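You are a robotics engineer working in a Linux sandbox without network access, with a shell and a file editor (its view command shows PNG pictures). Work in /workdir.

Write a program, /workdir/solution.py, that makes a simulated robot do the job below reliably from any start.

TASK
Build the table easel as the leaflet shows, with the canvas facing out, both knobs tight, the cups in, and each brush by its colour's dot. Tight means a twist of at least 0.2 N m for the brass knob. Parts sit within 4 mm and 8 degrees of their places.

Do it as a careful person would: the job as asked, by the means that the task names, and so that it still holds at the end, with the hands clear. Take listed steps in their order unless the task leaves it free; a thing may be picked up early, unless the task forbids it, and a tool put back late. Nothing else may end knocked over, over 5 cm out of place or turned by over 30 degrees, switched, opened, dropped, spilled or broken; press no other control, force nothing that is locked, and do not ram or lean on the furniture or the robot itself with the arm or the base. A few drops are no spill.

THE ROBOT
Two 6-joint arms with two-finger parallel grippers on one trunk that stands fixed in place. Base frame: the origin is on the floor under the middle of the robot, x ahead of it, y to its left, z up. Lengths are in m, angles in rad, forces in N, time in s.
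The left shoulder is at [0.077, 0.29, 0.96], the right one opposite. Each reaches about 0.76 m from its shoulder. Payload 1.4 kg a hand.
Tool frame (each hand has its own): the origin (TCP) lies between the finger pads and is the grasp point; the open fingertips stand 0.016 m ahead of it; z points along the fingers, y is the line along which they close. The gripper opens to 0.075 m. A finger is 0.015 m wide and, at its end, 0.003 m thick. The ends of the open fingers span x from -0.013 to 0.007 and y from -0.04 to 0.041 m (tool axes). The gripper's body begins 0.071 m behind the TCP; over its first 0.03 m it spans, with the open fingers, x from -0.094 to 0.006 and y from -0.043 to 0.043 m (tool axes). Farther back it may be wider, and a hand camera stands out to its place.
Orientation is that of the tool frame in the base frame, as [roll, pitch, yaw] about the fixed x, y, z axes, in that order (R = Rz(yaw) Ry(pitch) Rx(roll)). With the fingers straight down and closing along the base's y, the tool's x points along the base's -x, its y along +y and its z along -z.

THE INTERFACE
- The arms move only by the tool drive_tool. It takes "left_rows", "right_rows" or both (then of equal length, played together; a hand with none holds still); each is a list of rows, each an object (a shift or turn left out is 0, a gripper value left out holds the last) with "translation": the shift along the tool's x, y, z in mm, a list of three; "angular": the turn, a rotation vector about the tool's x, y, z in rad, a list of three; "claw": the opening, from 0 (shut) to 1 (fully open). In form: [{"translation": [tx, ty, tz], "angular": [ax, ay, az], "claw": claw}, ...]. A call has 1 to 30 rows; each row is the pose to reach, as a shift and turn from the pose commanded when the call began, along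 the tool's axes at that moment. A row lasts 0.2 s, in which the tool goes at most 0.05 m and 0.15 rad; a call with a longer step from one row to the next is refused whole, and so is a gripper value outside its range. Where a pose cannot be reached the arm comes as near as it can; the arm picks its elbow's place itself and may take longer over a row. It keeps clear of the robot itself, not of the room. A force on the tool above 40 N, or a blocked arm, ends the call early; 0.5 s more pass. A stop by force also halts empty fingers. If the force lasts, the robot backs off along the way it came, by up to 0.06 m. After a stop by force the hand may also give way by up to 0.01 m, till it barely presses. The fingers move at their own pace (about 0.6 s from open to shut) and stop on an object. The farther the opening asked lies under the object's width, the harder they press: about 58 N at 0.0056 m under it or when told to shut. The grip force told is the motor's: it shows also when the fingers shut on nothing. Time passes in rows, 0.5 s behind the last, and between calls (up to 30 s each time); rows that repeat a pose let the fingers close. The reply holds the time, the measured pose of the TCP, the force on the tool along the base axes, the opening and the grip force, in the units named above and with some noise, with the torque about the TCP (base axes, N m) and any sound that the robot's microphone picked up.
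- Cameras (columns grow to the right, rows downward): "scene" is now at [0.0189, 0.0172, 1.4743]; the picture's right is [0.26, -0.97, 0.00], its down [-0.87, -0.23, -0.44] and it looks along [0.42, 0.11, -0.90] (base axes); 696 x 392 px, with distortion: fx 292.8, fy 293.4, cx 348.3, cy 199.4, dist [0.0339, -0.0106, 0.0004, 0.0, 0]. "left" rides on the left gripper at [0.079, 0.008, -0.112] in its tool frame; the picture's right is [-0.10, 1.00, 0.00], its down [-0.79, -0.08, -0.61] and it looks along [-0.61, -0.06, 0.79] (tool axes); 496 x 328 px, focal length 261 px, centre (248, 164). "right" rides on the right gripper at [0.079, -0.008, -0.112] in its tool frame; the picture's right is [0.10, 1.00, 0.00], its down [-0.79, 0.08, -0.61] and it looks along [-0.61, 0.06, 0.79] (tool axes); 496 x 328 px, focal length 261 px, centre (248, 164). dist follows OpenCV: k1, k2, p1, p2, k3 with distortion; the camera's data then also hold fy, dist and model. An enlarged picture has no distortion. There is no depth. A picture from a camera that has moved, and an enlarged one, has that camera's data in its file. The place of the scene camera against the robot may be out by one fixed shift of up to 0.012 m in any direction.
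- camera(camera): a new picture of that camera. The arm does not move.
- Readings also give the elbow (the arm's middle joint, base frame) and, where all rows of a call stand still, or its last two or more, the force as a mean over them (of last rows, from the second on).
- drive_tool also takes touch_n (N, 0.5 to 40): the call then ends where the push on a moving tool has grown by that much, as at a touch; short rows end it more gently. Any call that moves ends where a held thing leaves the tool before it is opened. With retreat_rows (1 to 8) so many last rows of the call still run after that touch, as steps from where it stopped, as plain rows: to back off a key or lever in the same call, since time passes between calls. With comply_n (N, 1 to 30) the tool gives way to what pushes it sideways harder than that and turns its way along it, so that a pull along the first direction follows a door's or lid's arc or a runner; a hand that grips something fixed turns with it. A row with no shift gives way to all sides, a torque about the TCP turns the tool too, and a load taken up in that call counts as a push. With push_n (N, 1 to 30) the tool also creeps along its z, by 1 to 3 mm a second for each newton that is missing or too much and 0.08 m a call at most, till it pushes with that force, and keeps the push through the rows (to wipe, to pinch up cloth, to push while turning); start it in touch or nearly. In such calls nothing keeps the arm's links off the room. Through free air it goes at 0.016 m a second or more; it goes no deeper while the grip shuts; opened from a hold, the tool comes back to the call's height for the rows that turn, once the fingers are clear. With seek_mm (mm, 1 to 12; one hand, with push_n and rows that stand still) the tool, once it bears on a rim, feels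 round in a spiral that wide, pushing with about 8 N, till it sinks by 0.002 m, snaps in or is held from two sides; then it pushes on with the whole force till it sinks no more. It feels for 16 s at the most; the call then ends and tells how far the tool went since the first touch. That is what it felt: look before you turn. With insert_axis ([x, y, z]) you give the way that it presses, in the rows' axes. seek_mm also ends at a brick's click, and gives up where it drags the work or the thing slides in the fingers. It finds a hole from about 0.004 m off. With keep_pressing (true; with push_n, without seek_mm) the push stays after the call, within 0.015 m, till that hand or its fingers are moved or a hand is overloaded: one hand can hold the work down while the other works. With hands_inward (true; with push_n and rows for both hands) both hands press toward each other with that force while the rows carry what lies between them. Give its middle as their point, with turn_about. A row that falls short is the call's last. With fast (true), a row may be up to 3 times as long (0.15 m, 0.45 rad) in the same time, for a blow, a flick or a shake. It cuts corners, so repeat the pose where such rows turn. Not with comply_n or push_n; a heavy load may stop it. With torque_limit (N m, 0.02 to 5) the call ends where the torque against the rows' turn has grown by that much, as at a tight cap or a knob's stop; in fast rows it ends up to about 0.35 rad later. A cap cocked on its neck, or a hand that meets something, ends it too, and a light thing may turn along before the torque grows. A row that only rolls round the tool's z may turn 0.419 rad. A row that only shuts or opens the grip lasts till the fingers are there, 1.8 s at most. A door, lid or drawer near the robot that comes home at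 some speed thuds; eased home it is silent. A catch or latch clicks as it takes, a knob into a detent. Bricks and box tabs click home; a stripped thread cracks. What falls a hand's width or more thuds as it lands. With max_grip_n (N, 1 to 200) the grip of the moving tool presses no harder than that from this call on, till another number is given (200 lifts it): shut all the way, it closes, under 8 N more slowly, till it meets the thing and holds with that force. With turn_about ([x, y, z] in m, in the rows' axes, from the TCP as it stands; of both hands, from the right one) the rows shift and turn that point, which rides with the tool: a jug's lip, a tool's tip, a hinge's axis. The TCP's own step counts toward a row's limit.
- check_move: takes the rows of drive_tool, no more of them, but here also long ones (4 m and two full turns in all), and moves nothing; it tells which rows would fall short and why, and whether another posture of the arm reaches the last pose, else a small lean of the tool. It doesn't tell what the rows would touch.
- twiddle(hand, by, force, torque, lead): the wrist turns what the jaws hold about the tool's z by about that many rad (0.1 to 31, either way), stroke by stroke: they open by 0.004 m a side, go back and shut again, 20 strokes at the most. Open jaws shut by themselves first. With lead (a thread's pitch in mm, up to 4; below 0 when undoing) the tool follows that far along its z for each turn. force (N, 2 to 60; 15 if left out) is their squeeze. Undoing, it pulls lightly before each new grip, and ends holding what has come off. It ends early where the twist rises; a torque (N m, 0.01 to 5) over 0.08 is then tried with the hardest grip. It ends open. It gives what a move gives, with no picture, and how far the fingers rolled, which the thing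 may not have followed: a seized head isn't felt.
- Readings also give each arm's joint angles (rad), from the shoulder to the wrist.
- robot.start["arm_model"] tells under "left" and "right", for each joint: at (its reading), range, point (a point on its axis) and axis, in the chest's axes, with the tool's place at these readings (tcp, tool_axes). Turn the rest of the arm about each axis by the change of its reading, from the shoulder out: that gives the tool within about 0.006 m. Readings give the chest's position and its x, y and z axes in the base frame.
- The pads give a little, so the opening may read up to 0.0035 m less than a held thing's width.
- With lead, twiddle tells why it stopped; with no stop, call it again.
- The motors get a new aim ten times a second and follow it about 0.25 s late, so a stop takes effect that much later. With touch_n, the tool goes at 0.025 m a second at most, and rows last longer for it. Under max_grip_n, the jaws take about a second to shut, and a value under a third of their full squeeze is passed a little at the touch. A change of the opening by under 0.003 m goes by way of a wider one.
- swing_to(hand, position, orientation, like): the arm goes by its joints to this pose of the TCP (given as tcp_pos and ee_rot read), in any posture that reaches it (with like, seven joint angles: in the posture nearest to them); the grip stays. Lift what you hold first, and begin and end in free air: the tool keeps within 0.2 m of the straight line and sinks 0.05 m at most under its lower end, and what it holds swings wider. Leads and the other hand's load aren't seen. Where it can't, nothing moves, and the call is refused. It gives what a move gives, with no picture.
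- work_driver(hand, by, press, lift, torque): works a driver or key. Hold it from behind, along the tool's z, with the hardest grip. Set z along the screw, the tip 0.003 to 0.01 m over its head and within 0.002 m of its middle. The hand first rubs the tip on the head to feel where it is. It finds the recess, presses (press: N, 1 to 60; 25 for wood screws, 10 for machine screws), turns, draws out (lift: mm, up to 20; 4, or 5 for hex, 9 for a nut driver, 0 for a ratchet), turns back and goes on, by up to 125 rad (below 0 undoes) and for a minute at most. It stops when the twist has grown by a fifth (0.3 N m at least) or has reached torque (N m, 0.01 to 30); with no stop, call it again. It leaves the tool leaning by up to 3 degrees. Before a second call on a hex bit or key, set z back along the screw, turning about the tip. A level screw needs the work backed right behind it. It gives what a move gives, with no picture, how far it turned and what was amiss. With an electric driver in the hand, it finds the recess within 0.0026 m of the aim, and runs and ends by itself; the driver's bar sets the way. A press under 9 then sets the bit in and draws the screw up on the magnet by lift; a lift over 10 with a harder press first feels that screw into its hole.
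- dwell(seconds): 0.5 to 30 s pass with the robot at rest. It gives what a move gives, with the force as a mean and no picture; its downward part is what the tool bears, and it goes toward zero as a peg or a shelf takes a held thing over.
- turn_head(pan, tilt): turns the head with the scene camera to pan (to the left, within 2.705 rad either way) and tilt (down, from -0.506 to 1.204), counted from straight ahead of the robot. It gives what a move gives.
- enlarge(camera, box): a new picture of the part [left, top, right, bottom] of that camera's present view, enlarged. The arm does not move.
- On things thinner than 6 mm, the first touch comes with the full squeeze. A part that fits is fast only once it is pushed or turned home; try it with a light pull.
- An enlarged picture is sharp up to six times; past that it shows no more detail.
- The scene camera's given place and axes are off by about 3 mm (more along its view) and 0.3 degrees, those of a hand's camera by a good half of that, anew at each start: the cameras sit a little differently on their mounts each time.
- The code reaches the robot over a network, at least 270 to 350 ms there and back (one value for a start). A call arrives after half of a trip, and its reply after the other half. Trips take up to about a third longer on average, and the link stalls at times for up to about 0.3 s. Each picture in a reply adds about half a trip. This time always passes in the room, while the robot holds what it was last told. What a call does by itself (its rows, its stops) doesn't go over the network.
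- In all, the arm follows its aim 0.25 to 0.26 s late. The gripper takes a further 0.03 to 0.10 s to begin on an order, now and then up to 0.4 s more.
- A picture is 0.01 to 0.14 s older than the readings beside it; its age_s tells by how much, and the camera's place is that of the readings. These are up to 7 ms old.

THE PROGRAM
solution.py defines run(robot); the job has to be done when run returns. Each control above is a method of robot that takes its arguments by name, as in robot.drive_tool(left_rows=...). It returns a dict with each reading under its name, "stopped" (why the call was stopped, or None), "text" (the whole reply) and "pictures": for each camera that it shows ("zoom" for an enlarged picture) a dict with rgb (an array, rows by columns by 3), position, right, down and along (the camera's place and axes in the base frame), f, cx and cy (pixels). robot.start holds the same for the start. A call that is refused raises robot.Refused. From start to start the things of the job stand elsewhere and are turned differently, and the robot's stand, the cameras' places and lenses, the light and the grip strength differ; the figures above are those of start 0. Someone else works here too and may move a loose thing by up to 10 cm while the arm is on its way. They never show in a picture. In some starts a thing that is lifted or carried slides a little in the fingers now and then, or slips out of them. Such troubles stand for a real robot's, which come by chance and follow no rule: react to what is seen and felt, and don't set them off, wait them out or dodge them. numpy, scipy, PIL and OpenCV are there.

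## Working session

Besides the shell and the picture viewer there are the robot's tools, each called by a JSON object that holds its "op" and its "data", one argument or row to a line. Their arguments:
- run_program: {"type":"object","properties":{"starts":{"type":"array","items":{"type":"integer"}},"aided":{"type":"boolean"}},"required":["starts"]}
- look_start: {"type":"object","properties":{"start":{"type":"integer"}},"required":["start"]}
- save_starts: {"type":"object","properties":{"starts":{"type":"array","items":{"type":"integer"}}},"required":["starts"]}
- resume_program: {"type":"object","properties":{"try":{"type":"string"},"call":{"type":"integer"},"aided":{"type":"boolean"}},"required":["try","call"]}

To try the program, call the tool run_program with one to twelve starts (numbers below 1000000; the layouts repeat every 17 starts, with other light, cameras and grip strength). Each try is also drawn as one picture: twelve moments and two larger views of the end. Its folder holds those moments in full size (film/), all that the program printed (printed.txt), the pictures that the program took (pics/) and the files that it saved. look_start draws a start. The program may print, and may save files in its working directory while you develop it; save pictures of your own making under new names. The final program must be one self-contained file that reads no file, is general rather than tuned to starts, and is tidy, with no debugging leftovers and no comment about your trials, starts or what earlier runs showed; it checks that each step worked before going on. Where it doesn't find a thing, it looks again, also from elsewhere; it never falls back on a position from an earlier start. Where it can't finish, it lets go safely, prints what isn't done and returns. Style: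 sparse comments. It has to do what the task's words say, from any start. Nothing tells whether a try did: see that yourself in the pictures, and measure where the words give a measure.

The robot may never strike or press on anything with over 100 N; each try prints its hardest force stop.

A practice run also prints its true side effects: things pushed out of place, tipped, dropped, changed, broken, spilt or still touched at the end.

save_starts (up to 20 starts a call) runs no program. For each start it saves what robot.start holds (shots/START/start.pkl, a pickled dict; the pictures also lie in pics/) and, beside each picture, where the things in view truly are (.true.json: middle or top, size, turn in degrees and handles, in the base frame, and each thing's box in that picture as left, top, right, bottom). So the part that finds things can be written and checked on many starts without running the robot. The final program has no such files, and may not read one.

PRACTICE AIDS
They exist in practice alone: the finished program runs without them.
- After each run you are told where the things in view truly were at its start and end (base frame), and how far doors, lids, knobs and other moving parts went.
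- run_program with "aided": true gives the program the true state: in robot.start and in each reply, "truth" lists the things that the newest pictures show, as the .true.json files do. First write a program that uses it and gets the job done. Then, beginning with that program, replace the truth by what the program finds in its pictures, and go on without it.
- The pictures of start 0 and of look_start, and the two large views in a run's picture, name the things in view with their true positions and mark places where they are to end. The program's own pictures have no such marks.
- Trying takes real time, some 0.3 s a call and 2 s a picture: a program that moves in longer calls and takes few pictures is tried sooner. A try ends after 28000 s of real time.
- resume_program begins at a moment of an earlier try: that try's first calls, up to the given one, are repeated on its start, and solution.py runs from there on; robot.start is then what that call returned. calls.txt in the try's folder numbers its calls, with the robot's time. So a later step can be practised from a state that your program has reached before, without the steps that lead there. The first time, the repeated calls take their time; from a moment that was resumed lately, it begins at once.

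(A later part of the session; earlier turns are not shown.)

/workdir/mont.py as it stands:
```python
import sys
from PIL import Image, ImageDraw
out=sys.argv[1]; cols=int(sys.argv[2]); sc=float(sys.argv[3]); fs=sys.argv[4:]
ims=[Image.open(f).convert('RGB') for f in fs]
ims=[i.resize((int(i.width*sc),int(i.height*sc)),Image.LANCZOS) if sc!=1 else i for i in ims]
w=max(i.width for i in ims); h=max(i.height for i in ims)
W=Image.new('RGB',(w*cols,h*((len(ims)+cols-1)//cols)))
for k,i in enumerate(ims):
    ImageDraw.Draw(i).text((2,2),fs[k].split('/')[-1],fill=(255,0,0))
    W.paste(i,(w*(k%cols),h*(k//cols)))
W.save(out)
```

```bash
cd /workdir; cat src/f_robot.py
```

```text
from e_vision import *  #dev


# ---------------------------------------------------------------- what is believed about robot and parts

class Setback(Exception):
    """A step did not go as planned."""


class Belief:
    """One joint Gaussian over the errors of all that is estimated; each owner has a block in it."""

    def __init__(self):
        self.cov, self.owners = np.zeros((0, 0)), []

    def claim(self, owner, cov):
        self.cov = block_diag(self.cov, cov)
        self.owners.append(owner)
        return slice(len(self.cov) - len(cov), len(self.cov))

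    def rates(self, block, M):
        out = np.zeros((6, len(self.cov)))
        out[:, block] = M
        return out

    def blur(self, block, cov, keep=1.0):
        self.cov[block] *= keep
        self.cov[:, block] *= keep
        self.cov[block, block] += cov

    def jolt(self, members, centre, cov):
        """Adds the doubt from one rigid move of several (block, place) about a centre."""
        rates = sum(self.rates(block, lever(place - centre).T) for block, place in members)
        self.cov += rates.T @ cov @ rates

    def whiten(self, rates):
        """Nudges with these rates as L @ x with x unit normal, and what x tells about all errors."""
        L = np.linalg.cholesky(rates @ self.cov @ rates.T + 1e-9 * np.eye(len(rates)))
        return L, np.linalg.solve(L, rates @ self.cov).T

    def learn(self, fit):
        change = fit.gain @ fit.x
        self.cov -= fit.gain @ (np.eye(len(fit.x)) - fit.cov) @ fit.gain.T
        for owner in self.owners:
            owner.correct(change[owner.block])


class Thing:
    """A part. Its place counts from the room, or from the tool of the arm that holds it."""

    def __init__(self, kind, belief):
        self.kind, self.belief = kind, belief
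        self.block = belief.claim(self, spread(0, 0))
        self.place = self.arm = None
        self.fitted, self.seats = False, None

    @property
    def shape(self):
        return SHAPES[self.kind]

    @property
    def T(self):
        return self.arm.H @ self.place if self.arm else self.place

    @property
    def middle(self):
        return apply(self.T, self.shape.middle)

    def put(self, place, cov, arm=None, about=None):
        self.forget()
        self.place, self.arm = place, arm
        if arm:
            arm.held = self
        self.blur(cov, 0.0, about)

    def forget(self):
        if self.arm:
            self.arm.held = None
        self.place = self.arm = None

    def blur(self, cov, keep=1.0, about=None):
        """Adds doubt: about a given point, the grasp point if held, the foot if fitted, else the middle."""
        if about is None:
            about = np.zeros(3) if self.arm else self.place[:3, 3] if self.fitted else self.middle
        M = lever(self.place[:3, 3] - about)
        if self.fitted and self.kind == 'upright':  # it can only rock in its mortise
            M[:, :3] *= 0.15
        if self.kind in ROUND:
            M = M @ block_diag(np.eye(3), np.eye(3) - np.outer(self.place[:3, 2], self.place[:3, 2]))
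        self.belief.blur(self.block, M @ cov @ M.T, keep)

    def doubt(self):
        d = np.diag(self.belief.cov)[self.block]
        return math.sqrt(abs(d[:3].sum() + np.median(d[3:]) * self.shape.radius ** 2))

    def rates(self):
        if not self.arm:
            return self.belief.rates(self.block, np.eye(6))
        return self.arm.rates_at(self.T) + self.belief.rates(self.block, np.kron(np.eye(2), self.arm.H[:3, :3]))

    def correct(self, change):
        if self.place is not None:
            self.place = nudged(self.place, change)


class Finger:
    def __init__(self, arm, side):
        self.arm, self.side = arm, side

    @property
    def shape(self):
        return FINGERS[self.side]

    @property
    def T(self):
        return self.arm.H @ pose(EY * self.side * self.arm.width / 2)

    def rates(self):
        return self.arm.rates_at(self.T)


class Eye:
    """What the head's camera and the hands' cameras have in common."""
    gains = np.ones(3)

    def picture(self, around=None, margin=0.03):
        """The whole view, or the part round some points enlarged."""
        zoom = 1
        if around is not None:
            uv = self.whole.project(np.atleast_2d(around))
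            pad = margin * self.whole.f / norm(np.atleast_2d(around).mean(0) - self.camera[:3, 3])
            zoom = min(6, (self.whole.size / (np.ptp(uv, axis=0) + 2 * pad)).min())
        if zoom < 1.2:
            view = self.whole = View(self.robot.camera(camera=self.name)['pictures'][self.name], self)
        else:
            size = np.ceil(self.whole.size / zoom)
            corner = np.clip((uv.min(0) + uv.max(0) - size) / 2, 0, self.whole.size - size).round()
            box = [int(v) for v in (*corner, *(corner + size))]
            view = View(self.robot.enlarge(camera=self.name, box=box)['pictures']['zoom'], self)
        self.told(view.told)
        view.n = getattr(self.robot, 'n', 0)  #dev
        return view


class Head(Eye):
    name = 'scene'

    def __init__(self, robot, belief):
        self.robot, self.belief = robot, belief
        self.block = belief.claim(self, spread(0, 0))
        self.camera = self.whole = None

    def turn(self, pan, tilt):
        self.robot.turn_head(pan=pan, tilt=tilt)
        self.robot.dwell(seconds=0.5)
        self.camera = None
        self.belief.blur(self.block, spread(4, 0.007), 0.0)
        return self.picture()

    def told(self, T):
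        if self.camera is None:
            self.camera = T
        self.belief.blur(self.block, spread(0.05, 0.0001))

    def rates(self):
        return self.belief.rates(self.block, np.eye(6))

    def correct(self, change):
        if self.camera is not None:
            self.camera = nudged(self.camera, change)


def rows_of(steps):
    """Rows for drive_tool; their turns run on smoothly past half a turn."""
    rows, last = [], np.zeros(3)
    for M in steps:
        turn = rotvec(M[:3, :3])
        last = min(turn, turn - 2 * math.pi * unit(turn), key=lambda option: norm(option - last))
        rows.append({'translation': (M[:3, 3] / MM).tolist(), 'angular': last.tolist()})
    return rows


class Arm(Eye):
    """An arm with its camera. Poses are true ones: pictures teach it how far its readings are off."""
    ERRORS = np.array([
        [0.025] * 6,                                   # the joints' zeros
        [0.0, 0.004, 0.004, 0.015, 0.02, 0.02],        # sag for each N m
        [0.0, 0.002, 0.002, 0.004, 0.004, 0.004],      # play taken up by gravity
        [0.002] * 6,                                   # play taken up by the last move
        [0.005] * 6,                                   # the joints' gains
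        [0.0012, 0.0012, 0.0012, 0.002, 0.002, 0.003], # what changes from stop to stop
        [0.009, 0.009, 0.009, 0.008, 0.008, 0.008],    # the shoulder's place
        [0.0018, 0.0018, 0.003, 0.004, 0.004, 0.004]]) # the camera's place on the hand
    USUAL = np.array([0, 0.5, -0.2, -0.9, 0, 0])
    STIFFNESS = np.array([80, 80, 80, 10, 10, 10])
    FRICTION = np.array([[0.14, 0.0, 0.18, 0.025, 0.025, 0.015], [0, 0.045, 0, 0, 0, 0]])  # N m, and share of the load

    def __init__(self, robot, name, belief):
        self.robot, self.name, self.belief = robot, name, belief
        self.side = 1 if name == 'left' else -1
        self.chain = Chain(robot.start['arm_model'][name], np.array(robot.start['chest position']))
        self.block = belief.claim(self, np.diag(self.ERRORS.ravel() ** 2))
        self.mount_block = slice(self.block.start + 36, self.block.start + 42)
        self.errors, self.drift, self.angles = np.zeros((8, 6)), np.zeros(6), None
        self.fingers = [Finger(self, side) for side in (-1, 1)]
        self.whole = View(robot.start['pictures'][name], self)
        self.aim = self.pose_in(robot.start)
        self.lens = inv(self.aim) @ self.whole.told
        self.parked, self.trim, self.held = False, np.zeros(3), None
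        self.wish, self.sense = self.chain.solve(self.aim), np.zeros(6)
        self.read(robot.start)

    def pose_in(self, reply):
        return pose(reply[self.name + '_tcp_pos'], from_rpy(reply[self.name + '_ee_rot']))

    def read(self, reply):
        self.width, self.grip = reply[self.name + '_gripper_width'], reply[self.name + '_finger_force']
        self.force = np.array(reply.get(self.name + '_mean force', reply[self.name + '_force']))
        self.torque, self.posture = np.array(reply[self.name + '_torque']), list(reply[self.name + '_joint angles'])
        self.stands_at(self.pose_in(reply))

    def told(self, T):
        self.stands_at(T @ inv(self.lens))

    def stands_at(self, reading):
        angles = self.chain.solve(reading)
        if self.angles is not None:
            keep = math.exp(-0.01 - norm(angles - self.angles) / 0.2)
            self.unsettle(1 - keep ** 2, keep)
        self.reading, self.angles = reading, angles
        self.lag = self.chain.solve(self.aim) - angles
        idle = self.friction(angles) / self.STIFFNESS + 0.0025
        self.terms = self.error_terms(angles, self.STIFFNESS * (self.lag - np.clip(self.lag, -idle, idle)))
        self.correct(np.zeros(self.errors.size))

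    def unsettle(self, amount, keep=1.0):
        block = slice(self.block.start + 30, self.block.start + 36)
        self.belief.blur(block, np.diag(self.ERRORS[5] ** 2) * amount, keep)

    def gravity(self, q):
        T, points, axes = self.chain.forward(q)
        centres = np.vstack([(points[1:4] + points[2:5]) / 2, apply(T, [[-0.044, 0, -0.15], [-0.04, 0, -0.085]])])
        weights = np.triu(np.ones((6, 6)))[:, 1:] * [12.8, 9.8, 4.9, 3.9, 6.9]
        moment = weights @ centres - weights.sum(1, keepdims=True) * points
        return moment[:, 0] * axes[:, 1] - moment[:, 1] * axes[:, 0]

    def friction(self, q):
        return self.FRICTION[0] + self.FRICTION[1] * np.abs(self.gravity(q))

    def error_terms(self, q, effort):
        load = self.gravity(q) - effort
        return np.array([np.ones(6), load, np.tanh(load / 0.05), self.drift, q - self.USUAL, np.ones(6)])

    def correct(self, change):
        self.errors += change.reshape(8, 6)
        self.mount = shifted(turned_about(np.eye(4), self.chain.shoulder, self.errors[6, 3:]), self.errors[6, :3])
        self.q = self.angles + (self.terms * self.errors[:6]).sum(0)
        self.H = self.tool(self.q)
        self.camera = self.H @ self.lens @ nudged(np.eye(4), self.errors[7])

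    def rates_at(self, T):
        J = self.chain.jacobian(self.q)
        M = np.hstack([J * term for term in self.terms] + [lever(self.H[:3, 3] - self.chain.shoulder), 0 * J])
        return self.belief.rates(self.block, lever(T[:3, 3] - self.H[:3, 3]) @ M)

    def rates(self):
        out = self.rates_at(self.camera)
        out[:, self.block.stop - 6:self.block.stop] = np.kron(np.eye(2), self.camera[:3, :3])
        return out

    def tool(self, q):
        return self.mount @ self.chain.forward(q)[0]

    def joints(self, H):
        return self.chain.solve(inv(self.mount) @ H)

    def slack(self, q):
        return np.minimum(self.chain.slack(q - self.q + self.angles), self.chain.slack(q) + 0.02)

    def body(self, q, width):
        """The shapes of forearm, wrist, palm, camera and the two fingers, each with its pose."""
        fore, wrist, H = (self.mount @ T for T in self.chain.links(q))
        return [(FOREARM, fore), (WRIST, wrist), (PALM, H), (CAMERAS[self.side], H)] + [
            (FINGERS[side], H @ pose(EY * side * width / 2)) for side in (-1, 1)]

    def command(self, H, force=np.zeros(3), point=np.zeros(3), moving=True):
        """The pose to ask for next, so that the tool truly gets to H against load and friction, and presses at a point."""
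        q, wrench = self.joints(shifted(H, self.trim * moving)), np.append(force, np.cross(point - H[:3, 3], force))
        if self.held:
            lift = EZ * WEIGHTS.get(self.held.kind, 0.1)
            wrench += np.append(lift, np.cross(H[:3, :3] @ apply(self.held.place, self.held.shape.middle), lift))
        effort = wrench @ self.chain.jacobian(q)
        terms = self.error_terms(q - self.q + self.angles, effort)
        terms[[3, 5]] *= math.exp(-norm(q - self.q) / 0.2)
        q = q - (terms * self.errors[:6]).sum(0)
        self.wish, self.sense = q, np.clip(self.sense + (q - self.wish) / 0.0015, -1, 1) * moving
        q = q + (effort + self.sense * self.friction(q)) / self.STIFFNESS
        return self.chain.forward(self.chain.within_reach(q))[0]

    def send(self, aims, jaws=None, **options):
        """Plays commanded poses, one a row. Gives why the arm was stopped, or None."""
        while aims:
            steps = list(itertools.takewhile(lambda M: norm(rotvec(M[:3, :3])) < 2.6,
                                             (inv(self.aim) @ A for A in aims[:30])))
            rows = rows_of(steps)
            if jaws is not None:
                rows[0]['claw'] = float(np.clip(jaws / OPENING, 0, 1))
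            reply = self.robot.drive_tool(**{self.name + '_rows': rows}, **options)
            for step in np.diff(self.chain.solve(np.array([self.aim] + aims[:len(rows)])), axis=0):
                self.drift = np.clip(self.drift + step / 0.007, -1, 1)
            self.aim, aims = aims[len(rows) - 1], aims[len(rows):]
            self.unsettle(0.1, 0.95)
            self.read(reply)
            self.parked = False
            stopped = reply['stopped'] or next((why for key, why in reply.items() if 'out of reach' in key), None)
            if stopped:
                note('stopped', stopped)  #dev
                self.anchor(self.reading)
                return stopped
        return None

    def vet(self, aims):
        rows = rows_of(inv(self.aim) @ np.array(aims[::-1][::len(aims) // 30 + 1][::-1]))
        verdict = self.robot.check_move(**{self.name + '_rows': rows})['text']
        if 'fall short' in verdict:
            raise Setback(verdict)

    def rows(self, aims, pace):
        """Straight lines through commanded poses, no more than pace in a row."""
        rows = [self.aim]
        for aim in aims:
            start, step = rows[-1], gap(aim, rows[-1])
            count = math.ceil(max(norm(step[:3]) / pace, norm(step[3:]) / 0.14, 1))
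            rows += [nudged(start, step * k / count) for k in range(1, count + 1)]
        return rows[1:]

    def play(self, aims, pace, jaws=None, pressing=False):
        rows = self.rows(aims, pace)
        if pace > 0.04:
            self.vet(rows)
        stopped = self.send(rows, jaws)
        if pressing and stopped and 'short by' in stopped:
            stopped = None
        if stopped or (self.held and self.width < 3 * MM):
            raise Setback(stopped or 'it slipped from the fingers')

    def glide(self, poses, pace=0.012, jaws=None):
        self.play([self.command(H) for H in poses], pace, jaws)

    def reach(self, poses, within=1.5 * MM, pace=0.008):
        """Glides through free air, then makes up for what the last pose was missed by."""
        self.glide(poses, pace)
        for _ in range(4):
            off = poses[-1][:3, 3] - self.H[:3, 3]
            note('   reach', off / MM)  #dev
            if norm(off) < within:
                break
            self.trim = np.clip(self.trim + 0.7 * off, -6 * MM, 6 * MM)
            self.glide(poses[-1:])
            within *= 1.15

    def rest(self):
        self.read(self.robot.dwell(seconds=0.5))

    def set_jaws(self, width):
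        self.send([self.aim] * 2, width)

    def swing_to(self, aim, **options):
        reply = self.robot.swing_to(hand=self.name, position=aim[:3, 3].tolist(), orientation=to_rpy(aim[:3, :3]), **options)
        self.aim = self.pose_in(reply) if reply['stopped'] else aim
        self.read(reply)

    def anchor(self, aim):
        """Rows count from the commanded pose. This makes it a known one, close to where the tool is."""
        self.aim = aim
        self.stands_at(self.reading)
        with contextlib.suppress(self.robot.Refused):
            self.swing_to(aim, like=self.posture)
```

```bash
cd /workdir; cat mock.py; cat build.py; cat stub.py; cat tmp/L.sh; cat summ.py
```

```text
"""kinematic dry run without pictures: python mock.py layouts..."""
from harness import *
import traceback,io
WEIGHTS.update({k:0 for k in SHAPES}); Arm.FRICTION=Arm.FRICTION*0
class Mock:
    Refused=type('Refused',(Exception,),{})
    def __init__(s,n):
        s.start=pickle.load(open(f'/workdir/shots/{n}/start.pkl','rb')); s.n=0; s.t=0; s.pics=0; s.r={k:v for k,v in s.start.items() if k!='pictures'}; s.r['stopped']=None
        s.c={h:pose(s.r[h+'_tcp_pos'],from_rpy(s.r[h+'_ee_rot'])) for h in('left','right')}
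    def rep(s):
        s.n+=1; s.t+=.9
        for h,T in s.c.items(): s.r[h+'_tcp_pos']=T[:3,3].copy(); s.r[h+'_ee_rot']=to_rpy(T[:3,:3])
        return dict(s.r)
    def check_move(s,**kw):
        h=list(kw)[0][:-5]; a=s.job.arms[h=='right']; assert len(kw[h+'_rows'])<=30; s.n+=1; s.t+=.45
        for r in kw[h+'_rows']:
            q=a.chain.solve(s.c[h]@pose(np.array(r['translation'])*MM,rot(r['angular'])))
            if clearance(a.body(q,a.width),[(TRUNK,a.mount)],.01)<0: return {'text':'would fall short'}
        return {'text':''}
    def swing_to(s,hand,position,orientation,like=None): s.c[hand]=pose(position,from_rpy(orientation)); return s.rep()
    def turn_head(s,**k): return s.rep()
    dwell=turn_head
    def drive_tool(s,**kw):
        for a in s.job.arms:
            h=a.name; rows=kw.get(h+'_rows')
            if not rows: continue
            C=s.c[h]; s.t+=.2*len(rows); assert len(rows)<=30
            for r in rows:
                T=C@pose(np.array(r['translation'])*MM,rot(r['angular'])); d=gap(T,s.c[h]); s.c[h]=T
                assert norm(d[:3])<=.05 and norm(d[3:])<=.15,d
                if a.chain.slack(a.chain.solve(T))<-0.02: note('MOCK unreachable',a.chain.slack(a.chain.solve(T)))
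                if 'claw' in r: s.r[h+'_gripper_width']=r['claw']*.075 or s.w; s.r[h+'_finger_force']=0 if r['claw'] else 44
        return s.rep()
    def camera(s,camera,box=None):
        s.n+=1; s.t+=.5; s.pics+=1; p=dict(s.start['pictures'][camera]); p['dist']=None
        for a in s.job.arms:
            if a.name==camera: T=s.c[camera]@a.lens; p.update(position=T[:3,3],right=T[:3,0],down=T[:3,1],along=T[:3,2])
        return {'pictures':{camera:p,'zoom':p}}
    enlarge=camera
def truth(n):
    import json,glob
    out=[]
    for f in glob.glob(f'/workdir/shots/{n}/pics/*.true.json'):
        out+=[t for t in json.load(open(f))['things'] if not any(t['name']==u['name'] and norm(np.subtract(t['centre'],u['centre']))<.003 for u in out)]
    for t in out: t['centre']=list(np.add(t['centre'],[float(os.environ.get('DX',0))*MM,float(os.environ.get('DY',0))*MM,0]))
    return out
class MJ(Job):
    def find_kit(s,v):
        b=[t for t in s.tr if t['name']=='bottom brace'][0]['centre']; s.kit=pose([b[0]+.03,b[1]-.19,.749]); s.base.put(s.kit,spread(.1,.001)); return True
    def orient(s,*a,**k): return True
    def keep_up(s): s.head.picture(); return []
    def read_dots(s): return dict(zip(BRUSH_COLOURS,BRUSH_HOLES))
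    def follow(s,t,*a,**k):
        p=getattr(s,'last',None)
        if p and t is p.thing and not t.arm and not t.fitted and norm(t.T[:3,3]-p.seat.short(0)[:3,3])<.02: t.place=p.seat.short(max(p.seat.stop-2,0))@p.twin
        s.belief.cov*=0
        return True
    def seize(s,p): s.robot.w=p.grasp.width; s.last=None; r=Job.seize(s,p); s.last=p; s.out.append(f"{p.thing.kind[:3]}:{p.arm.name[0]}{p.cost:.1f}{'' if p.seat.forces else '>'}{'~'*bool(p.seat.stop)}"); return r
    def rub(s,p,m,*a,**k): return Job.rub(s,p,np.maximum(m,1),*a[:1])
    def relax(s,p,f): return Job.relax(s,p,0.)
    def widest_sweep(s,k): r=Job.widest_sweep(s,k); s.robot.w=.025; s.knob=k; s.out.append(f'turn:{r[0].name[0]}{r[2][0]}..{r[2][-1]}/{angle(r[1][:3,2],-EZ)/DEG:.0f}'); s.robot.r[r[0].name+'_torque']=[0,0,.33]; return r
    def find(s,thing,views,hints=()):
        for t in s.tr:
            k=KIND.get(t['name'],t['name'].split()[0])
            if k==thing.kind:
                s.tr.remove(t); R=(spin(EZ,t['yaw']+90)@spin(EY,t['tilt']))[:3,:3]; X=thing.shape.points@R.T
                T=pose(np.array(t['centre'])-(X.min(0)+X.max(0))/2,R); break
        else: T=s.kit@at_mm(-120,-395,0)
        thing.put(T,spread(.1,.001)); return True
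def dry(n,verbose=False):
    r=Mock(n); j=r.job=MJ(r); j.tr=truth(n); f=io.StringIO(); devlog.HOOK.update(n=lambda:r.n,file=f); j.survey(); out=j.out=[]
    for name,action in j.steps():
        t0=time.time()
        try:
            for _ in range(4):
                if action(): break
            else: raise Setback('loop')
            if time.time()-t0>12: out.append(f'({time.time()-t0:.0f}s)')
        except Setback as e:
            out.append(f'{name}:FAIL {e}({time.time()-t0:.0f}s)')
            if verbose: traceback.print_exc()
            break
    else: j.withdraw()
    print(n,j.kit[:2,3],*out,f'calls {r.n} pics {r.pics} t {r.t:.0f}')
    L=[l for l in f.getvalue().splitlines() if ('route' in l and int(l.split()[-1])>120) or any(k in l for k in('MOCK','NO WAY','OFF')+(('PLAN','route') if verbose else ()))]
    if L: print('\n'.join(L[:60 if verbose else 4]))
if __name__=='__main__':
    for n in sys.argv[1:]: dry(int(n),len(sys.argv)==2)
"""python build.py [out]: the self-contained program"""
import glob,re,sys
text=''.join(open(f).read().rstrip('\n')+'\n' for f in sorted(glob.glob('/workdir/src/[a-z]_*.py')))
text='\n'.join(l for l in text.split('\n') if not l.rstrip().endswith('#dev'))
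text=re.sub(r'\n{4,}','\n\n\n',text)
compile(text,'solution','exec'); assert 'note(' not in text and 'keep_view' not in text
open(sys.argv[1] if len(sys.argv)>1 else '/workdir/solution.py','w').write(text); print(text.count('\n'),'lines')
import sys
a=sys.argv[1:]
open('/workdir/solution.py','w').write(f"import sys; sys.path.insert(0,'/workdir')\nfrom harness import *\ndef run(robot): drive(robot,{','.join(a)})\n")
L () 
{ 
    awk -v a=$2 -v b=$3 '{n=substr($1,2)+0; if(n>=a&&n<=b) print}' runs/$1/log.txt | cut -c1-${4:-150}
}
"""per step: plans and insertion tries"""
import sys,glob,re
for d in sorted(glob.glob(f'/workdir/runs/{int(sys.argv[1]):03d}_*')):
    out=[]
    for l in open(d+'/log.txt'):
        w=l.split()
        if len(w)<2: continue
        if w[1]=='STEP': out.append(f' {w[2]}:')
        elif w[1]=='PLAN': out.append(w[2][0]+f'{float(w[3]):.1f}'+{'STAGE':'>','0':''}.get(w[-1],'~'))
        elif w[1]=='in?': out.append('+' if w[2]=='True' else 'x')
        elif w[1]=='stroke': out.append('' if float(w[7])<.12 else f'[{w[7]}]')
        elif w[1]=='stopped': out.append('S')
        elif w[1] in('SETBACK','CRASH','AMISS','GAVE','INJECTED'): out.append(f'({w[0]} {" ".join(w[1:])[-28:]})')
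        elif 'orient FAILED' in l: out.append('O')
    print(d[-11:],''.join(out),w[0])
```

```bash
cd /workdir; . tmp/L.sh; python summ.py 23; grep -n "STEP" runs/023_start27/log.txt | head -3; L 023_start27 40 140 170 | grep -v "orient\|  follow\|reach" | head -70
```

```text
023_start21  0: 1:r1.3+ 2:r1.3(#103  [48.2 -146.2 181.6] w 19.00)(#110 the held thing left the tool)r1.5+ 3:l3.0+ 4:r2.6>r2.8+ 5:r4.6~+r1.2+ 6:l2.5+ 7:r1.9(#335 as [78.9 -324.4 84.1] w 0.00)(#339 the held thing left the tool)r3.4+ 8:l1.8+ 9:l1.1O++ 10:r1.6+ 11:[0.69][0.62] 12:r1.9+ 13:S[0.14][0.15][0.38][0.68] 14:r1.1(#753  [-32.8 -176.9 327.5] w 0.00)(#757 the held thing left the tool)l1.4+ 15:r1.1+ 16:r2.0(#837 ed [5.9 -345.6 83.8] w 13.00)(#844 the held thing left the tool)r2.4+ 17:r1.9+ 18:r1.6+ 19:r1.6+ 20: #980
023_start25  0: 1:r1.4+ 2:r1.3+ 3:l2.1(#147 e [-29.9 163.2 325.4] w 0.00)(#151 the held thing left the tool)l3.9>(#183 e it is not seen in the hand)l2.9>(#189 brace it is not where it was)l5.0>r3.1+ 4:r2.7>r2.4(#295 g [-27.6 -65.7 289.3] w 0.00)(#299 the held thing left the tool)l3.6(#313 t peg it is not where it was)r2.8>r4.8+ 5:(#370 CK right peg no grasp serves)(#371 CK right peg no grasp serves)(#372 CK right peg no grasp serves)(#373 CK right peg no grasp serves)(#374 CK right peg no grasp serves)(#375 CK right peg no grasp serves)(#376 CK right peg no grasp serves)(#377 CK right peg no grasp serves)(#377 GAVE UP right peg) #383
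023_start27  0: 1:r1.4+++l1.2+ 2:r1.3+ 3:l2.1+ 4:r2.9>l2.2+ 5:r2.7>(#274  [-119.7 -30.7 182.7] w 0.00)(#278 the held thing left the tool)(#293 CK right peg no grasp serves)(#294 CK right peg no grasp serves)(#295 CK right peg no grasp serves)(#296 CK right peg no grasp serves)(#297 CK right peg no grasp serves)(#298 CK right peg no grasp serves)(#299 CK right peg no grasp serves)(#299 GAVE UP right peg) #301
023_start33  0: 1:r1.3+ 2:r1.2+ 3:l2.5+ 4:r2.7>r3.7+ 5:r2.6>r2.3+ 6:l2.1(#281 e [-14.1 233.0 283.1] w 0.00)(#285 the held thing left the tool)l3.8+S(#339 pose is now the measured one) 7:r1.6+ 8:l2.7>l1.3+ 9:l0.9(#455 il [-28.9 389.6 43.6] w 0.00)(#459 the held thing left the tool)l1.1+ 10:r2.0+ 11:[0.26][0.79][0.77] 12:r2.0(#650  [-176.2 -358.1 36.8] w 0.00)(#654 the held thing left the tool)l1.9+ 13:S[0.14]S[0.27]S[0.27] 14:r1.1+ 15:r1.1(#852 p [-103.6 -39.5 81.2] w 0.00)(#856 the held thing left the tool)l1.2+ 16:r2.0+ 17:r1.9+ 18:r1.5(#969 n [19.1 -298.5 238.9] w 0.00)(#973 the held thing left the tool)r4.7>(#996 green brush the grasp missed)r3.9(#1008 brush it is not where it was)r5.7>(#1030 green brush the grasp missed)r6.3>l4.3+ 19:r1.5+ 20: #1139
44:#45 STEP 0 board within reach real 97 cpu 17
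46:#45 STEP 1 left upright real 97 cpu 17
163:#125 STEP 2 right upright real 378 cpu 26
#42 fingers 173 0.60 [3.2 -1.2 1.0 -7.5 3.3 -2.2]
#42 follow FAILED cup r44:0.47/-0.5 col 0.88 x2 4.54 [0.0 0.0 0.0 0.0 0.0 0.0]
#45 TRUTH 18 cup:[8.3 -4.4 -3.2] tilt 22/0 dyaw 94 knob:[0.6 -0.3 -1.2] tilt 5/0 dyaw 145
#45 distance 413.68
#45 STEP 1 left upright real 97 cpu 17
#46 PLAN right 1.37 [-1.7 0.0 131.0] z [8.7 0.0 -5.0] jaws 36.00 seat 0.00 0
#46   route 7
#49      true [0.0 -190.0 114.0] err [-0.1 -0.1 0.5] tilt 0.1/0 dyaw 0.0
#51      true [0.0 -190.0 114.0] err [-0.1 0.0 0.5] tilt 0.1/0 dyaw -0.0
#54 gripped 19.10 20.00 57.80 [-1.6 -0.9 0.1]
#55   lift [1.0 0.4 0.1 -2.6 0.9 1.1]
#56      true [0.0 -190.0 148.0] err [0.3 0.3 1.2] tilt 1.2/0 dyaw 0.4
#56   route 1
#60      true [1.0 69.0 152.0] err [0.5 0.8 3.1] tilt 0.5/1 dyaw 0.2
#60   doubt 4.78
#63 follow UNSURE cup l27:0.55/0.8 col 0.97 x2 3.14 [0.0 0.0 0.0 0.0 0.0 0.0]
#63      true [1.0 69.0 151.0] err [-0.4 0.5 0.9] tilt 0.6/1 dyaw 0.3
#64      true [1.0 69.0 151.0] err [-0.4 0.9 0.7] tilt 0.4/1 dyaw 0.3
#64   doubt 1.81
#67      true [1.0 69.0 151.0] err [0.2 0.0 0.3] tilt 0.5/1 dyaw 0.1
#68      true [1.0 69.0 151.0] err [0.2 -0.1 0.2] tilt 0.6/1 dyaw -0.0
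#73      true [-1.0 69.0 145.0] err [0.2 -0.3 1.4] tilt 0.4/0 dyaw 0.1
#73   hover 27.34 [-1.0 -2.0 0.0 -6.2 2.5 2.6]
#74   rub 17.80 1.00 left 16.00 [0.3 -0.8 0.0 2.0 0.2 -5.4] F [-2.8 -5.6 0.9] lag [4.3 8.3 -4.4 17.2 4.2 3.7]
#75   rub 12.00 2.00 left 7.95 [-1.6 0.6 0.0 0.1 0.6 -1.3] F [-1.6 -4.8 0.7] lag [-1.1 7.4 -0.5 32.3 16.6 1.4]
#76   rub 3.95 3.00 left -0.36 [-2.5 2.0 0.0 11.2 5.2 -5.1] F [-1.4 -3.4 0.4] lag [1.5 16.6 -0.6 45.0 17.4 9.0]
#77   rub -3.00 3.00 left -0.55 [-2.3 1.3 0.0 6.4 -3.2 -4.5] F [-3.4 -7.3 1.8] lag [-3.5 24.4 6.6 35.1 30.9 -4.1]
#78   rub -3.00 6.00 left -0.07 [-0.9 2.2 0.0 12.9 -7.4 1.7] F [0.8 2.1 5.9] lag [1.3 49.0 9.1 82.6 45.3 -10.9]
#79   rub -3.00 9.00 left -1.15 [-1.2 3.2 0.0 13.1 -6.1 5.7] F [-2.4 -5.5 8.1] lag [-0.4 62.5 33.1 103.7 69.2 -5.8]
#80   relax 1.82 [0.3 1.2 0.0 9.7 -11.4 3.0] F [-1.8 -3.3 -0.7] lag [1.0 4.6 0.9 -3.2 8.9 -4.0]
#83      true [-1.0 70.0 119.0] err [-0.2 0.8 2.6] tilt 0.8/1 dyaw 0.3
#83   in? True 2.58 [0.0 2.2 0.0 11.6 -9.2 4.5]
#84   rub -1.42 5.00 left -0.01 [-0.4 1.9 0.0 10.4 -9.4 0.8] F [-1.5 -3.4 6.0] lag [-1.2 38.6 16.5 60.8 42.7 -0.1]
#85   rub -3.00 5.00 left -0.24 [-1.6 3.0 0.0 11.2 -9.3 1.5] F [-1.8 -8.1 5.2] lag [-3.3 37.5 18.1 54.8 42.1 -0.6]
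#86   rub -3.00 8.00 left -0.55 [-1.0 3.0 0.0 11.3 -8.0 -1.0] F [-2.1 -6.1 8.2] lag [0.5 54.3 35.2 84.7 65.5 -0.1]
#87   rub -3.00 11.00 left -0.56 [-2.1 5.1 0.0 16.6 -4.5 8.8] F [-1.9 -3.5 10.4] lag [-0.6 79.1 37.0 130.2 80.1 -7.7]
#88   relax 2.79 [-0.2 2.9 0.0 12.9 -14.7 0.9] F [-1.5 -2.6 0.8] lag [-1.2 4.0 1.2 -4.3 17.1 0.3]
#91      true [-2.0 70.0 119.0] err [0.2 2.0 3.6] tilt 1.2/1 dyaw 0.8
#91   in? True 3.59 [0.3 3.6 0.0 14.2 -15.9 12.9]
#92   rub -0.41 7.00 left 0.34 [0.2 3.5 0.0 14.4 -11.4 7.9] F [-0.5 -2.1 6.5] lag [0.9 49.6 26.9 84.0 54.9 -0.2]
#93   rub -3.00 7.00 left 0.53 [0.6 3.9 0.0 18.2 -12.2 7.1] F [-1.1 -2.6 7.1] lag [0.8 54.1 20.5 86.2 55.1 -4.9]
#94   rub -3.00 10.00 left 0.52 [0.8 5.3 0.0 23.0 -12.7 11.9] F [-1.6 -2.1 10.3] lag [0.7 74.8 29.8 126.6 75.5 -9.1]
#95   rub -3.00 13.00 left -0.14 [-0.4 5.4 0.0 23.6 -9.5 16.2] F [-0.8 -1.8 12.6] lag [0.3 94.6 42.5 156.9 97.7 -6.6]
#96   relax 3.85 [1.2 4.3 0.0 24.5 -21.6 13.3] F [0.7 1.0 -1.8] lag [-1.7 9.3 -8.4 8.3 13.7 -4.2]
#99      true [-2.0 69.0 119.0] err [0.3 2.3 3.4] tilt 1.6/1 dyaw 1.1
#99   in? True 3.41 [0.2 4.0 0.0 23.7 -13.2 17.5]
#103      true [-1.0 70.0 119.0] err [-0.3 1.2 2.7] tilt 1.2/0 dyaw 1.0
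#103 RESULT upright [0.3 3.2 2.7 17.0 -10.8 16.8]
#104 PLAN left 1.18 [-1.7 0.0 131.0] z [8.7 0.0 -5.0] jaws 36.00 seat 0.00 0
#104   route 47
#108   route 4
#111      true [-1.0 70.0 119.0] err [0.8 0.9 1.2] tilt 0.4/0 dyaw 0.9
#113      true [-1.0 70.0 119.0] err [1.0 0.7 1.1] tilt 0.2/0 dyaw 1.1
#115 gripped 19.10 20.00 58.10 [-0.6 0.1 1.2]
#116   rub -1.76 3.00 left 1.55 [5.4 -0.9 0.0 -0.2 -18.5 16.3] F [-2.6 0.0 4.0] lag [2.8 14.8 13.1 45.3 -22.4 1.1]
#117   rub -3.00 6.00 left 2.28 [7.5 -2.5 0.0 -1.1 -28.9 11.6] F [-1.7 0.6 7.9] lag [6.6 30.1 26.0 95.5 -37.5 3.3]
#118   rub -1.72 9.00 left 4.33 [10.1 -4.2 0.0 -7.5 -42.4 10.5] F [0.0 -0.7 5.8] lag [5.9 45.6 34.5 154.5 -52.0 1.8]
#119   relax 1.57 [6.6 0.1 0.0 1.6 -31.3 13.8] F [0.1 0.3 2.3] lag [-1.3 3.6 -2.7 -7.1 -0.6 -0.2]
#121      true [0.0 70.0 119.0] err [1.0 0.5 1.3] tilt 0.6/0 dyaw -0.1
#121   in? True 1.26 [2.4 1.2 0.0 5.4 -9.2 14.6]
#125      true [-1.0 70.0 119.0] err [1.7 0.3 0.4] tilt 0.8/0 dyaw -0.1
#125 RESULT upright [2.3 1.1 0.4 6.4 -11.7 13.1]
#125 STEP 2 right upright real 378 cpu 26
#126 PLAN right 1.27 [-1.7 0.0 131.0] z [8.7 0.0 -5.0] jaws 36.00 seat 0.00 0
#127   route 26
#130   route 27
#133      true [70.0 -190.0 114.0] err [-0.3 -0.7 0.5] tilt 0.1/0 dyaw -0.0
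#135 gripped 19.10 20.00 58.00 [-1.6 -0.4 0.3]
#136   lift [0.5 -0.1 -0.3 0.1 4.3 2.9]
#137      true [71.0 -189.0 148.0] err [-2.0 0.2 -1.4] tilt 0.7/1 dyaw 0.6
```

```bash
cd /workdir; . tmp/L.sh; L 023_start33 318 345 200 | grep -v "orient\|reach" | head -50; echo ......; L 023_start33 973 1062 170 | grep -v "orient\|reach" | head -90
```

```text
#318   rub 140.74 2.00 left 145.21 [-5.5 6.0 0.0 1.8 1.8 2.1] F [-2.1 1.2 0.0] lag [0.8 9.7 2.0 11.8 4.0 -2.6]
#319   rub 141.21 4.00 left 145.34 [-5.7 5.3 0.0 -5.7 2.8 1.0] F [-3.5 1.6 0.0] lag [0.0 23.8 1.5 26.8 20.0 -1.9]
#320   relax 144.42 [-6.1 4.6 0.0 -5.1 5.6 0.7] F [-2.5 1.6 -2.0] lag [1.5 -0.8 0.2 -0.7 0.7 -1.5]
#322   follow ledge l197:0.90/-0.1 s350:0.96/0.1 col 0.99 x2 1.45 [0.1 -0.1 -0.0 4.3 9.2 4.6]
#322      true [-11.0 5.0 222.0] err [0.8 -0.1 0.3] tilt 0.5/1 dyaw -0.2
#322   in? True 145.13 [-5.1 5.9 0.0 0.0 9.2 0.5]
#327   follow ledge l205:0.91/0.1 s361:0.96/0.1 col 0.99 x2 1.42 [-0.0 -0.5 -0.3 1.3 2.3 -0.2]
#327      true [-7.0 1.0 249.0] err [0.5 -0.4 -0.4] tilt 0.3/1 dyaw -0.4
#327   hover 171.48 [-1.4 1.7 0.0 5.1 1.7 -2.8]
#328   rub 163.00 1.00 left 157.60 [-3.3 2.8 0.0 17.1 13.9 -1.3] F [-5.2 2.7 -2.9] lag [1.2 -1.9 -5.7 -2.3 -4.3 0.1]
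#329   rub 153.60 3.00 left 146.82 [-3.2 3.8 0.0 22.0 18.6 4.0] F [-3.6 1.6 -1.4] lag [1.7 5.9 4.7 3.8 1.6 -3.7]
#330   rub 121.25 3.00 left 138.39 [0.3 -6.7 -0.0 -55.7 -15.2 -9.8] F [-6.7 4.9 2.3] lag [-4.3 35.8 22.6 19.6 45.7 2.3]
#331   rub 117.53 3.00 left 108.39 [-2.1 4.3 0.0 20.4 13.5 2.5] F [6.7 -4.7 1.2] lag [-0.2 5.6 -4.3 15.9 0.2 0.2]
#332   rub 58.39 3.00 left 52.15 [-1.6 3.2 0.0 19.4 2.5 -4.8] F [-2.1 -0.1 -1.1] lag [3.1 9.3 -6.4 35.4 4.9 4.1]
#333   rub 2.15 3.00 left 45.04 [-1.5 0.7 0.0 -10.1 -10.8 19.6] F [2.9 0.7 18.3] lag [-0.9 85.4 50.0 -66.1 17.8 -29.3]
#334   rub 26.81 3.00 left 46.03 [-2.1 2.1 0.0 -15.1 -17.6 20.8] F [0.7 -0.3 10.2] lag [-1.0 51.2 21.2 -19.4 9.5 -7.4]
#335 stopped stopped in row 13 (left hand): the force on the tool passed its limit at 40 N (the readings are from after the stop); the commanded pose is now the measured one
#339 SETBACK ledge stopped in row 13 (left hand): the force on the tool passed its limit at 40 N (the readings are from after the stop); the commanded pose is now the measured one
#340   follow base s270:0.84/-0.7 col 0.97 x2 2.67 [-0.2 0.4 0.0 0.0 0.0 1.5]
#340 follow FAILED ledge s159:0.26/1.5 col 0.50 x2 3.21 [0.0 0.0 0.0 0.0 0.0 0.0]
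#340 suspect ledge 166 0.25 0.57
#341 follow FAILED ledge s445:0.31/-0.3 col 0.67 x2 8.63 [0.0 0.0 0.0 0.0 0.0 0.0]
#341 suspect clamp 9 0.00 0.75
#342 follow FAILED clamp s57:0.02/0.0 col 0.75 x2 0.03 [0.0 0.0 0.0 0.0 0.0 0.0]
#343   route 42
......
#973 SETBACK green brush the held thing left the tool
#974   follow base s233:0.87/-0.4 col 0.97 x2 0.48 [-0.3 0.1 0.0 0.0 0.0 0.1]
#981   follow green s117:0.81/-1.1 col 0.96 x2 1.58 [2.1 3.5 3.2 -28.0 61.0 -48.8]
#981   detour 0 [0, np.int64(3)] [4.8 4.3] 113
#981   detour 2 [0, np.int64(13)] [5.1 4.9] 291
#981   detour 3 [0, np.int64(247)] [5.2 4.2] 340
#981   detour 4 [0, np.int64(53)] [5.2 4.2] 386
#981   detour 5 [0, np.int64(23)] [5.2 4.7] 443
#981   detour 6 [0, np.int64(211)] [5.1 4.4] 493
#981   detour 7 [0, np.int64(6)] [5.2 4.3] 544
#981   detour 8 [0, np.int64(146)] [5.3 4.8] 613
#981   detour 9 [0, np.int64(198)] [5.2 4.3] 661
#981   detour 10 [0, np.int64(154)] [5.7 4.5] 715
#981   detour 11 [0, np.int64(150)] [5.2 7.8] 778
#981   detour 12 [0, np.int64(40)] [5.0 4.9] 829
#981   detour 15 [0, np.int64(66)] [6.4 4.4] 1003
#981   detour 19 [0, np.int64(169)] [5.1 4.2] 1112
#981   detour 20 [0, np.int64(145)] [4.7 4.2] 1139
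#981   detour 21 [0, np.int64(153)] [4.8 4.2] 1166
#981   detour 22 [0, np.int64(15)] [4.9 4.2] 1193
#981 PLAN right 4.74 [-10.8 0.0 48.1] z [2.9 1.7 -9.4] jaws 30.00 seat 0.00 STAGE
#984 follow FAILED green r100:0.70/-1.9 col 0.96 x2 17.91 [0.0 0.0 0.0 0.0 0.0 0.0]
#984      true [139.0 -284.0 11.0] err [-12.5 7.2 16.9] tilt 105.0/104
#985   follow green s64:0.89/-1.1 col 0.96 x2 0.10 [0.4 -0.2 -0.5 0.0 0.8 0.8]
#987 follow FAILED green r91:0.76/-1.5 col 0.96 x2 34.64 [0.0 0.0 0.0 0.0 0.0 0.0]
#987      true [139.0 -284.0 11.0] err [-12.1 7.0 16.3] tilt 105.0/104
#988   follow green s69:0.91/-1.0 col 0.96 x2 0.23 [0.5 -0.3 -0.5 0.7 1.9 4.2]
#990 follow FAILED green r101:0.77/-1.6 col 0.96 x2 30.72 [0.0 0.0 0.0 0.0 0.0 0.0]
#990      true [139.0 -284.0 11.0] err [-11.7 7.0 15.7] tilt 105.1/104
#991   follow green s67:0.91/-0.9 col 0.96 x2 0.12 [0.3 -0.1 -0.5 -1.0 0.9 -2.7]
#994 gripped 0.00 14.00 40.50 [-1.9 0.1 0.2]
#996 SETBACK green brush the grasp missed
#997   follow base s231:0.85/-0.5 col 0.97 x2 0.02 [-0.0 0.0 0.0 0.0 0.0 0.1]
#1004   follow green s110:0.57/-0.3 col 0.97 x2 0.00 [-0.1 0.0 0.1 0.7 -1.7 0.2]
#1004 PLAN right 3.87 [1.5 0.0 53.3] z [-0.1 7.7 -6.4] jaws 30.00 seat 0.00 0
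#1004   route 0
#1007 follow FAILED green r85:0.29/-0.6 col 0.75 x2 1.53 [0.0 0.0 0.0 0.0 0.0 0.0]
#1008 follow FAILED green s94:0.52/-0.6 col 0.96 x2 0.04 [0.0 0.0 0.0 0.0 0.0 0.0]
#1008 SETBACK green brush it is not where it was
#1009   follow base s231:0.86/-0.5 col 0.97 x2 0.02 [-0.0 0.0 0.0 0.0 0.0 0.1]
#1009   route 2
#1016   follow green s116:0.78/-1.2 col 0.96 x2 4.63 [3.4 6.0 6.0 -44.5 101.7 -75.3]
#1016   detour 0 [0, np.int64(3)] [5.6 4.7] 125
#1016   detour 2 [0, np.int64(13)] [5.9 5.3] 286
#1016   detour 3 [0, np.int64(23)] [6.0 5.2] 341
#1016   detour 4 [0, np.int64(212)] [5.9 4.8] 392
#1016   detour 5 [0, np.int64(40)] [5.8 5.3] 446
#1016   detour 6 [0, np.int64(151)] [6.0 8.3] 510
#1016   detour 8 [0, np.int64(248)] [6.0 4.6] 621
#1016   detour 10 [0, np.int64(53)] [6.0 4.6] 736
#1016   detour 11 [0, np.int64(6)] [6.0 4.7] 788
#1016   detour 12 [0, np.int64(147)] [6.1 5.2] 855
#1016   detour 13 [0, np.int64(199)] [6.0 4.7] 907
#1016   detour 14 [0, np.int64(155)] [6.4 4.9] 957
#1016   detour 15 [0, np.int64(92)] [5.9 5.0] 1003
#1016   detour 16 [0, np.int64(66)] [7.1 4.8] 1054
#1016   detour 18 [0, np.int64(19)] [5.7 4.1] 1276
#1016   detour 19 [0, np.int64(81)] [5.7 4.2] 1298
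#1016   detour 20 [0, np.int64(121)] [5.6 4.4] 1331
#1016   detour 22 [0, np.int64(65)] [5.6 4.6] 1377
#1016 PLAN right 5.71 [-8.8 0.0 44.6] z [1.6 6.2 -7.7] jaws 30.00 seat 0.00 STAGE
#1019 follow FAILED green r87:0.26/-0.1 col 0.30 x2 6.53 [0.0 0.0 0.0 0.0 0.0 0.0]
#1019      true [140.0 -290.0 11.0] err [-11.6 7.7 15.8] tilt 104.9/104
#1020   follow green s117:0.79/-1.1 col 0.96 x2 0.13 [0.5 -0.6 -0.8 1.2 -0.9 3.5]
#1022 follow FAILED green r85:0.19/-0.2 col 0.75 x2 5.34 [0.0 0.0 0.0 0.0 0.0 0.0]
#1022      true [140.0 -290.0 11.0] err [-11.2 7.3 15.1] tilt 104.9/104
#1023   follow green s111:0.79/-1.3 col 0.96 x2 0.14 [0.7 -0.4 -0.8 0.7 -0.5 2.2]
#1025 follow FAILED green r88:0.19/-0.0 col 0.75 x2 0.55 [0.0 0.0 0.0 0.0 0.0 0.0]
#1025      true [140.0 -290.0 11.0] err [-10.6 7.0 14.3] tilt 104.8/104
#1026   follow green s110:0.79/-1.2 col 0.96 x2 0.12 [0.6 -0.3 -0.8 0.4 -0.8 0.6]
#1028 gripped 0.00 14.00 40.20 [-0.7 0.0 0.5]
#1030 SETBACK green brush the grasp missed
#1031   follow base s232:0.86/-0.5 col 0.97 x2 0.02 [-0.0 0.0 0.0 0.0 0.0 0.2]
#1038   follow green s116:0.82/-0.9 col 0.96 x2 0.08 [0.5 -0.3 -0.7 0.4 -0.5 2.2]
#1038   detour 3 [0, np.int64(19)] [6.3 4.1] 134
#1038   detour 9 [0, np.int64(3)] [5.9 4.9] 614
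#1038   detour 11 [0, np.int64(13)] [6.2 5.5] 755
#1038   detour 12 [0, np.int64(247)] [6.3 4.8] 810
#1038   detour 13 [0, np.int64(53)] [6.3 4.8] 862
#1038   detour 14 [0, np.int64(189)] [6.4 4.2] 881
#1038   detour 15 [0, np.int64(23)] [6.2 5.4] 936
#1038   detour 16 [0, np.int64(211)] [6.2 5.0] 987
#1038   detour 17 [0, np.int64(6)] [6.3 4.9] 1039
#1038   detour 19 [0, np.int64(146)] [6.4 5.4] 1113
#1038   detour 20 [0, np.int64(198)] [6.3 4.9] 1165
#1038   detour 22 [0, np.int64(154)] [6.6 5.1] 1228
#1038   detour 23 [0, np.int64(150)] [6.3 8.5] 1288
#1038   detour 25 [0, np.int64(40)] [6.1 5.5] 1361
#1038 PLAN right 6.32 [-8.8 0.0 44.6] z [1.6 6.2 -7.7] jaws 30.00 seat 0.00 STAGE
#1038   route 49
```

```bash
cd /workdir; . tmp/L.sh; L 023_start33 285 317 200 | grep -v "orient\|reach\|detour" | head -50; ls runs/023_start33/ov | sed -n 1,400p | tr '\n' ' ' | grep -o "03[0-4][0-9][^ ]*" | tr '\n' ' '; grep -n "^33[3-9]" runs/023_start33/calls.txt | cut -c1-250
```

```text
#285 SETBACK ledge the held thing left the tool
#286   follow base s302:0.94/-0.6 col 0.97 x2 0.07 [-0.1 -0.0 0.0 0.0 0.0 0.3]
#293   follow ledge s393:0.68/0.1 col 0.91 x2 0.18 [0.5 0.4 -1.0 4.9 -3.9 -1.0]
#293 PLAN left 3.76 [-7.8 22.8 19.0] z [1.4 -2.6 -9.6] jaws 54.82 seat 0.00 0
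#296   follow ledge l148:0.69/-0.5 col 0.97 x2 0.90 [1.3 -0.1 -0.3 -2.3 -6.0 1.2]
#296      true [-17.0 233.0 19.0] err [3.0 2.1 -1.9] tilt 3.6/22 dyaw -0.3
#298 gripped 46.30 44.82 52.00 [-0.9 -0.4 0.9]
#299   lift [-0.4 -0.5 -0.8 2.5 7.4 -2.1]
#300   follow ledge l156:0.77/1.8 col 0.96 x2 10.86 [0.9 -1.1 3.6 11.8 28.8 8.1]
#300      true [-18.0 234.0 53.0] err [4.6 -1.4 1.0] tilt 4.2/22 dyaw 0.1
#300   route 9
#304 follow FAILED ledge l211:0.61/0.7 s294:0.47/2.1 col 0.99 x2 26.77 [0.0 0.0 0.0 0.0 0.0 0.0]
#304      true [-7.0 6.0 260.0] err [1.1 -5.1 0.4] tilt 0.3/18 dyaw -0.1
#304   follow ledge l197:0.95/-0.4 s313:0.97/0.2 col 0.98 x2 19.25 [3.1 4.8 1.6 -7.1 -318.2 -2.1]
#304   doubt 0.34
#311 follow FAILED ledge l195:0.15/-0.6 s370:0.22/-0.4 col 0.73 x2 1.65 [0.0 0.0 0.0 0.0 0.0 0.0]
#311      true [38.0 -31.0 217.0] err [1.3 -0.5 3.8] tilt 13.1/4 dyaw 0.9
#311   follow ledge l207:0.88/0.3 s365:0.96/0.2 col 0.99 x2 5.16 [-1.9 2.1 -5.1 191.7 125.5 -27.0]
#311   hover 140.10 [45.0 -29.5 -0.1 56.3 -59.2 -37.7]
#312   rub 163.00 1.00 left 164.03 [-7.2 8.2 0.0 15.7 14.0 3.1] F [8.0 -5.0 3.1] lag [-1.1 -4.4 -0.9 -1.6 -2.7 -1.7]
#313   rub 160.03 2.00 left 158.25 [-7.1 11.2 0.0 25.3 16.5 2.3] F [-7.5 3.2 -4.6] lag [-1.3 2.5 -4.6 -1.3 -7.0 3.2]
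#314   rub 154.25 1.00 left 156.15 [-7.0 8.6 0.0 12.2 10.1 1.8] F [-4.9 1.2 -2.9] lag [-0.4 2.7 -6.9 0.0 -5.1 0.2]
#315   rub 147.96 1.00 left 149.89 [-7.4 7.5 0.0 11.7 13.7 -1.1] F [-3.3 2.4 -2.7] lag [1.1 -3.5 3.1 -7.0 -2.6 1.2]
#316   rub 133.37 1.00 left 144.53 [-5.4 5.8 0.0 -4.4 -13.7 2.0] F [-1.6 1.6 2.0] lag [2.0 18.3 -2.1 9.3 -3.9 -3.1]
#317   rub 129.80 1.00 left 144.74 [-3.1 5.6 0.0 -11.5 -19.7 2.8] F [-7.2 3.5 0.2] lag [-0.9 18.9 10.5 3.4 -1.8 -1.5]
0300l.png 0303l.png 0304s.png 0310l.png 0311s.png 0321l.png 0322s.png 0326l.png 0327s.png 0340s.png 0341s.png 0342s.png 333:333 643.3 s drive_tool
334:334 647.2 s drive_tool
335:335 650.6 s drive_tool
336:336 651.7 s swing_to
337:337 653.1 s dwell
338:338 654.6 s drive_tool
339:339 656.7 s drive_tool
```

```bash
cd /workdir; . tmp/L.sh; L 023_start33 304 311 200 | head -30; cd runs/023_start33/ov; python /workdir/mont.py /workdir/tmp/m.png 3 1 0303l.png 0304s.png 0310l.png 0311s.png 0327s.png 0340s.png
```

```text
#304   orient left 119 0.92 0.69 [-0.3 0.2 -0.0 1.1 2.1 -0.3]
#304   orient scene 626 0.88 0.80 [-0.0 -0.0 0.0 -0.0 -0.1 -0.1]
#304 follow FAILED ledge l211:0.61/0.7 s294:0.47/2.1 col 0.99 x2 26.77 [0.0 0.0 0.0 0.0 0.0 0.0]
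#304      true [-7.0 6.0 260.0] err [1.1 -5.1 0.4] tilt 0.3/18 dyaw -0.1
#304   follow ledge l197:0.95/-0.4 s313:0.97/0.2 col 0.98 x2 19.25 [3.1 4.8 1.6 -7.1 -318.2 -2.1]
#304   doubt 0.34
#305    reach [-43.5 40.5 21.3]
#306    reach [-42.9 29.8 35.5]
#307    reach [-44.8 31.4 32.6]
#308    reach [-44.8 31.3 32.8]
#311   orient left 148 0.85 8.68 [-1.0 1.2 0.0 3.0 4.9 -0.3]
#311   orient scene 492 0.91 1.57 [-0.0 -0.0 -0.0 -0.1 0.0 -0.1]
#311 follow FAILED ledge l195:0.15/-0.6 s370:0.22/-0.4 col 0.73 x2 1.65 [0.0 0.0 0.0 0.0 0.0 0.0]
#311      true [38.0 -31.0 217.0] err [1.3 -0.5 3.8] tilt 13.1/4 dyaw 0.9
#311   follow ledge l207:0.88/0.3 s365:0.96/0.2 col 0.99 x2 5.16 [-1.9 2.1 -5.1 191.7 125.5 -27.0]
#311   hover 140.10 [45.0 -29.5 -0.1 56.3 -59.2 -37.7]
```

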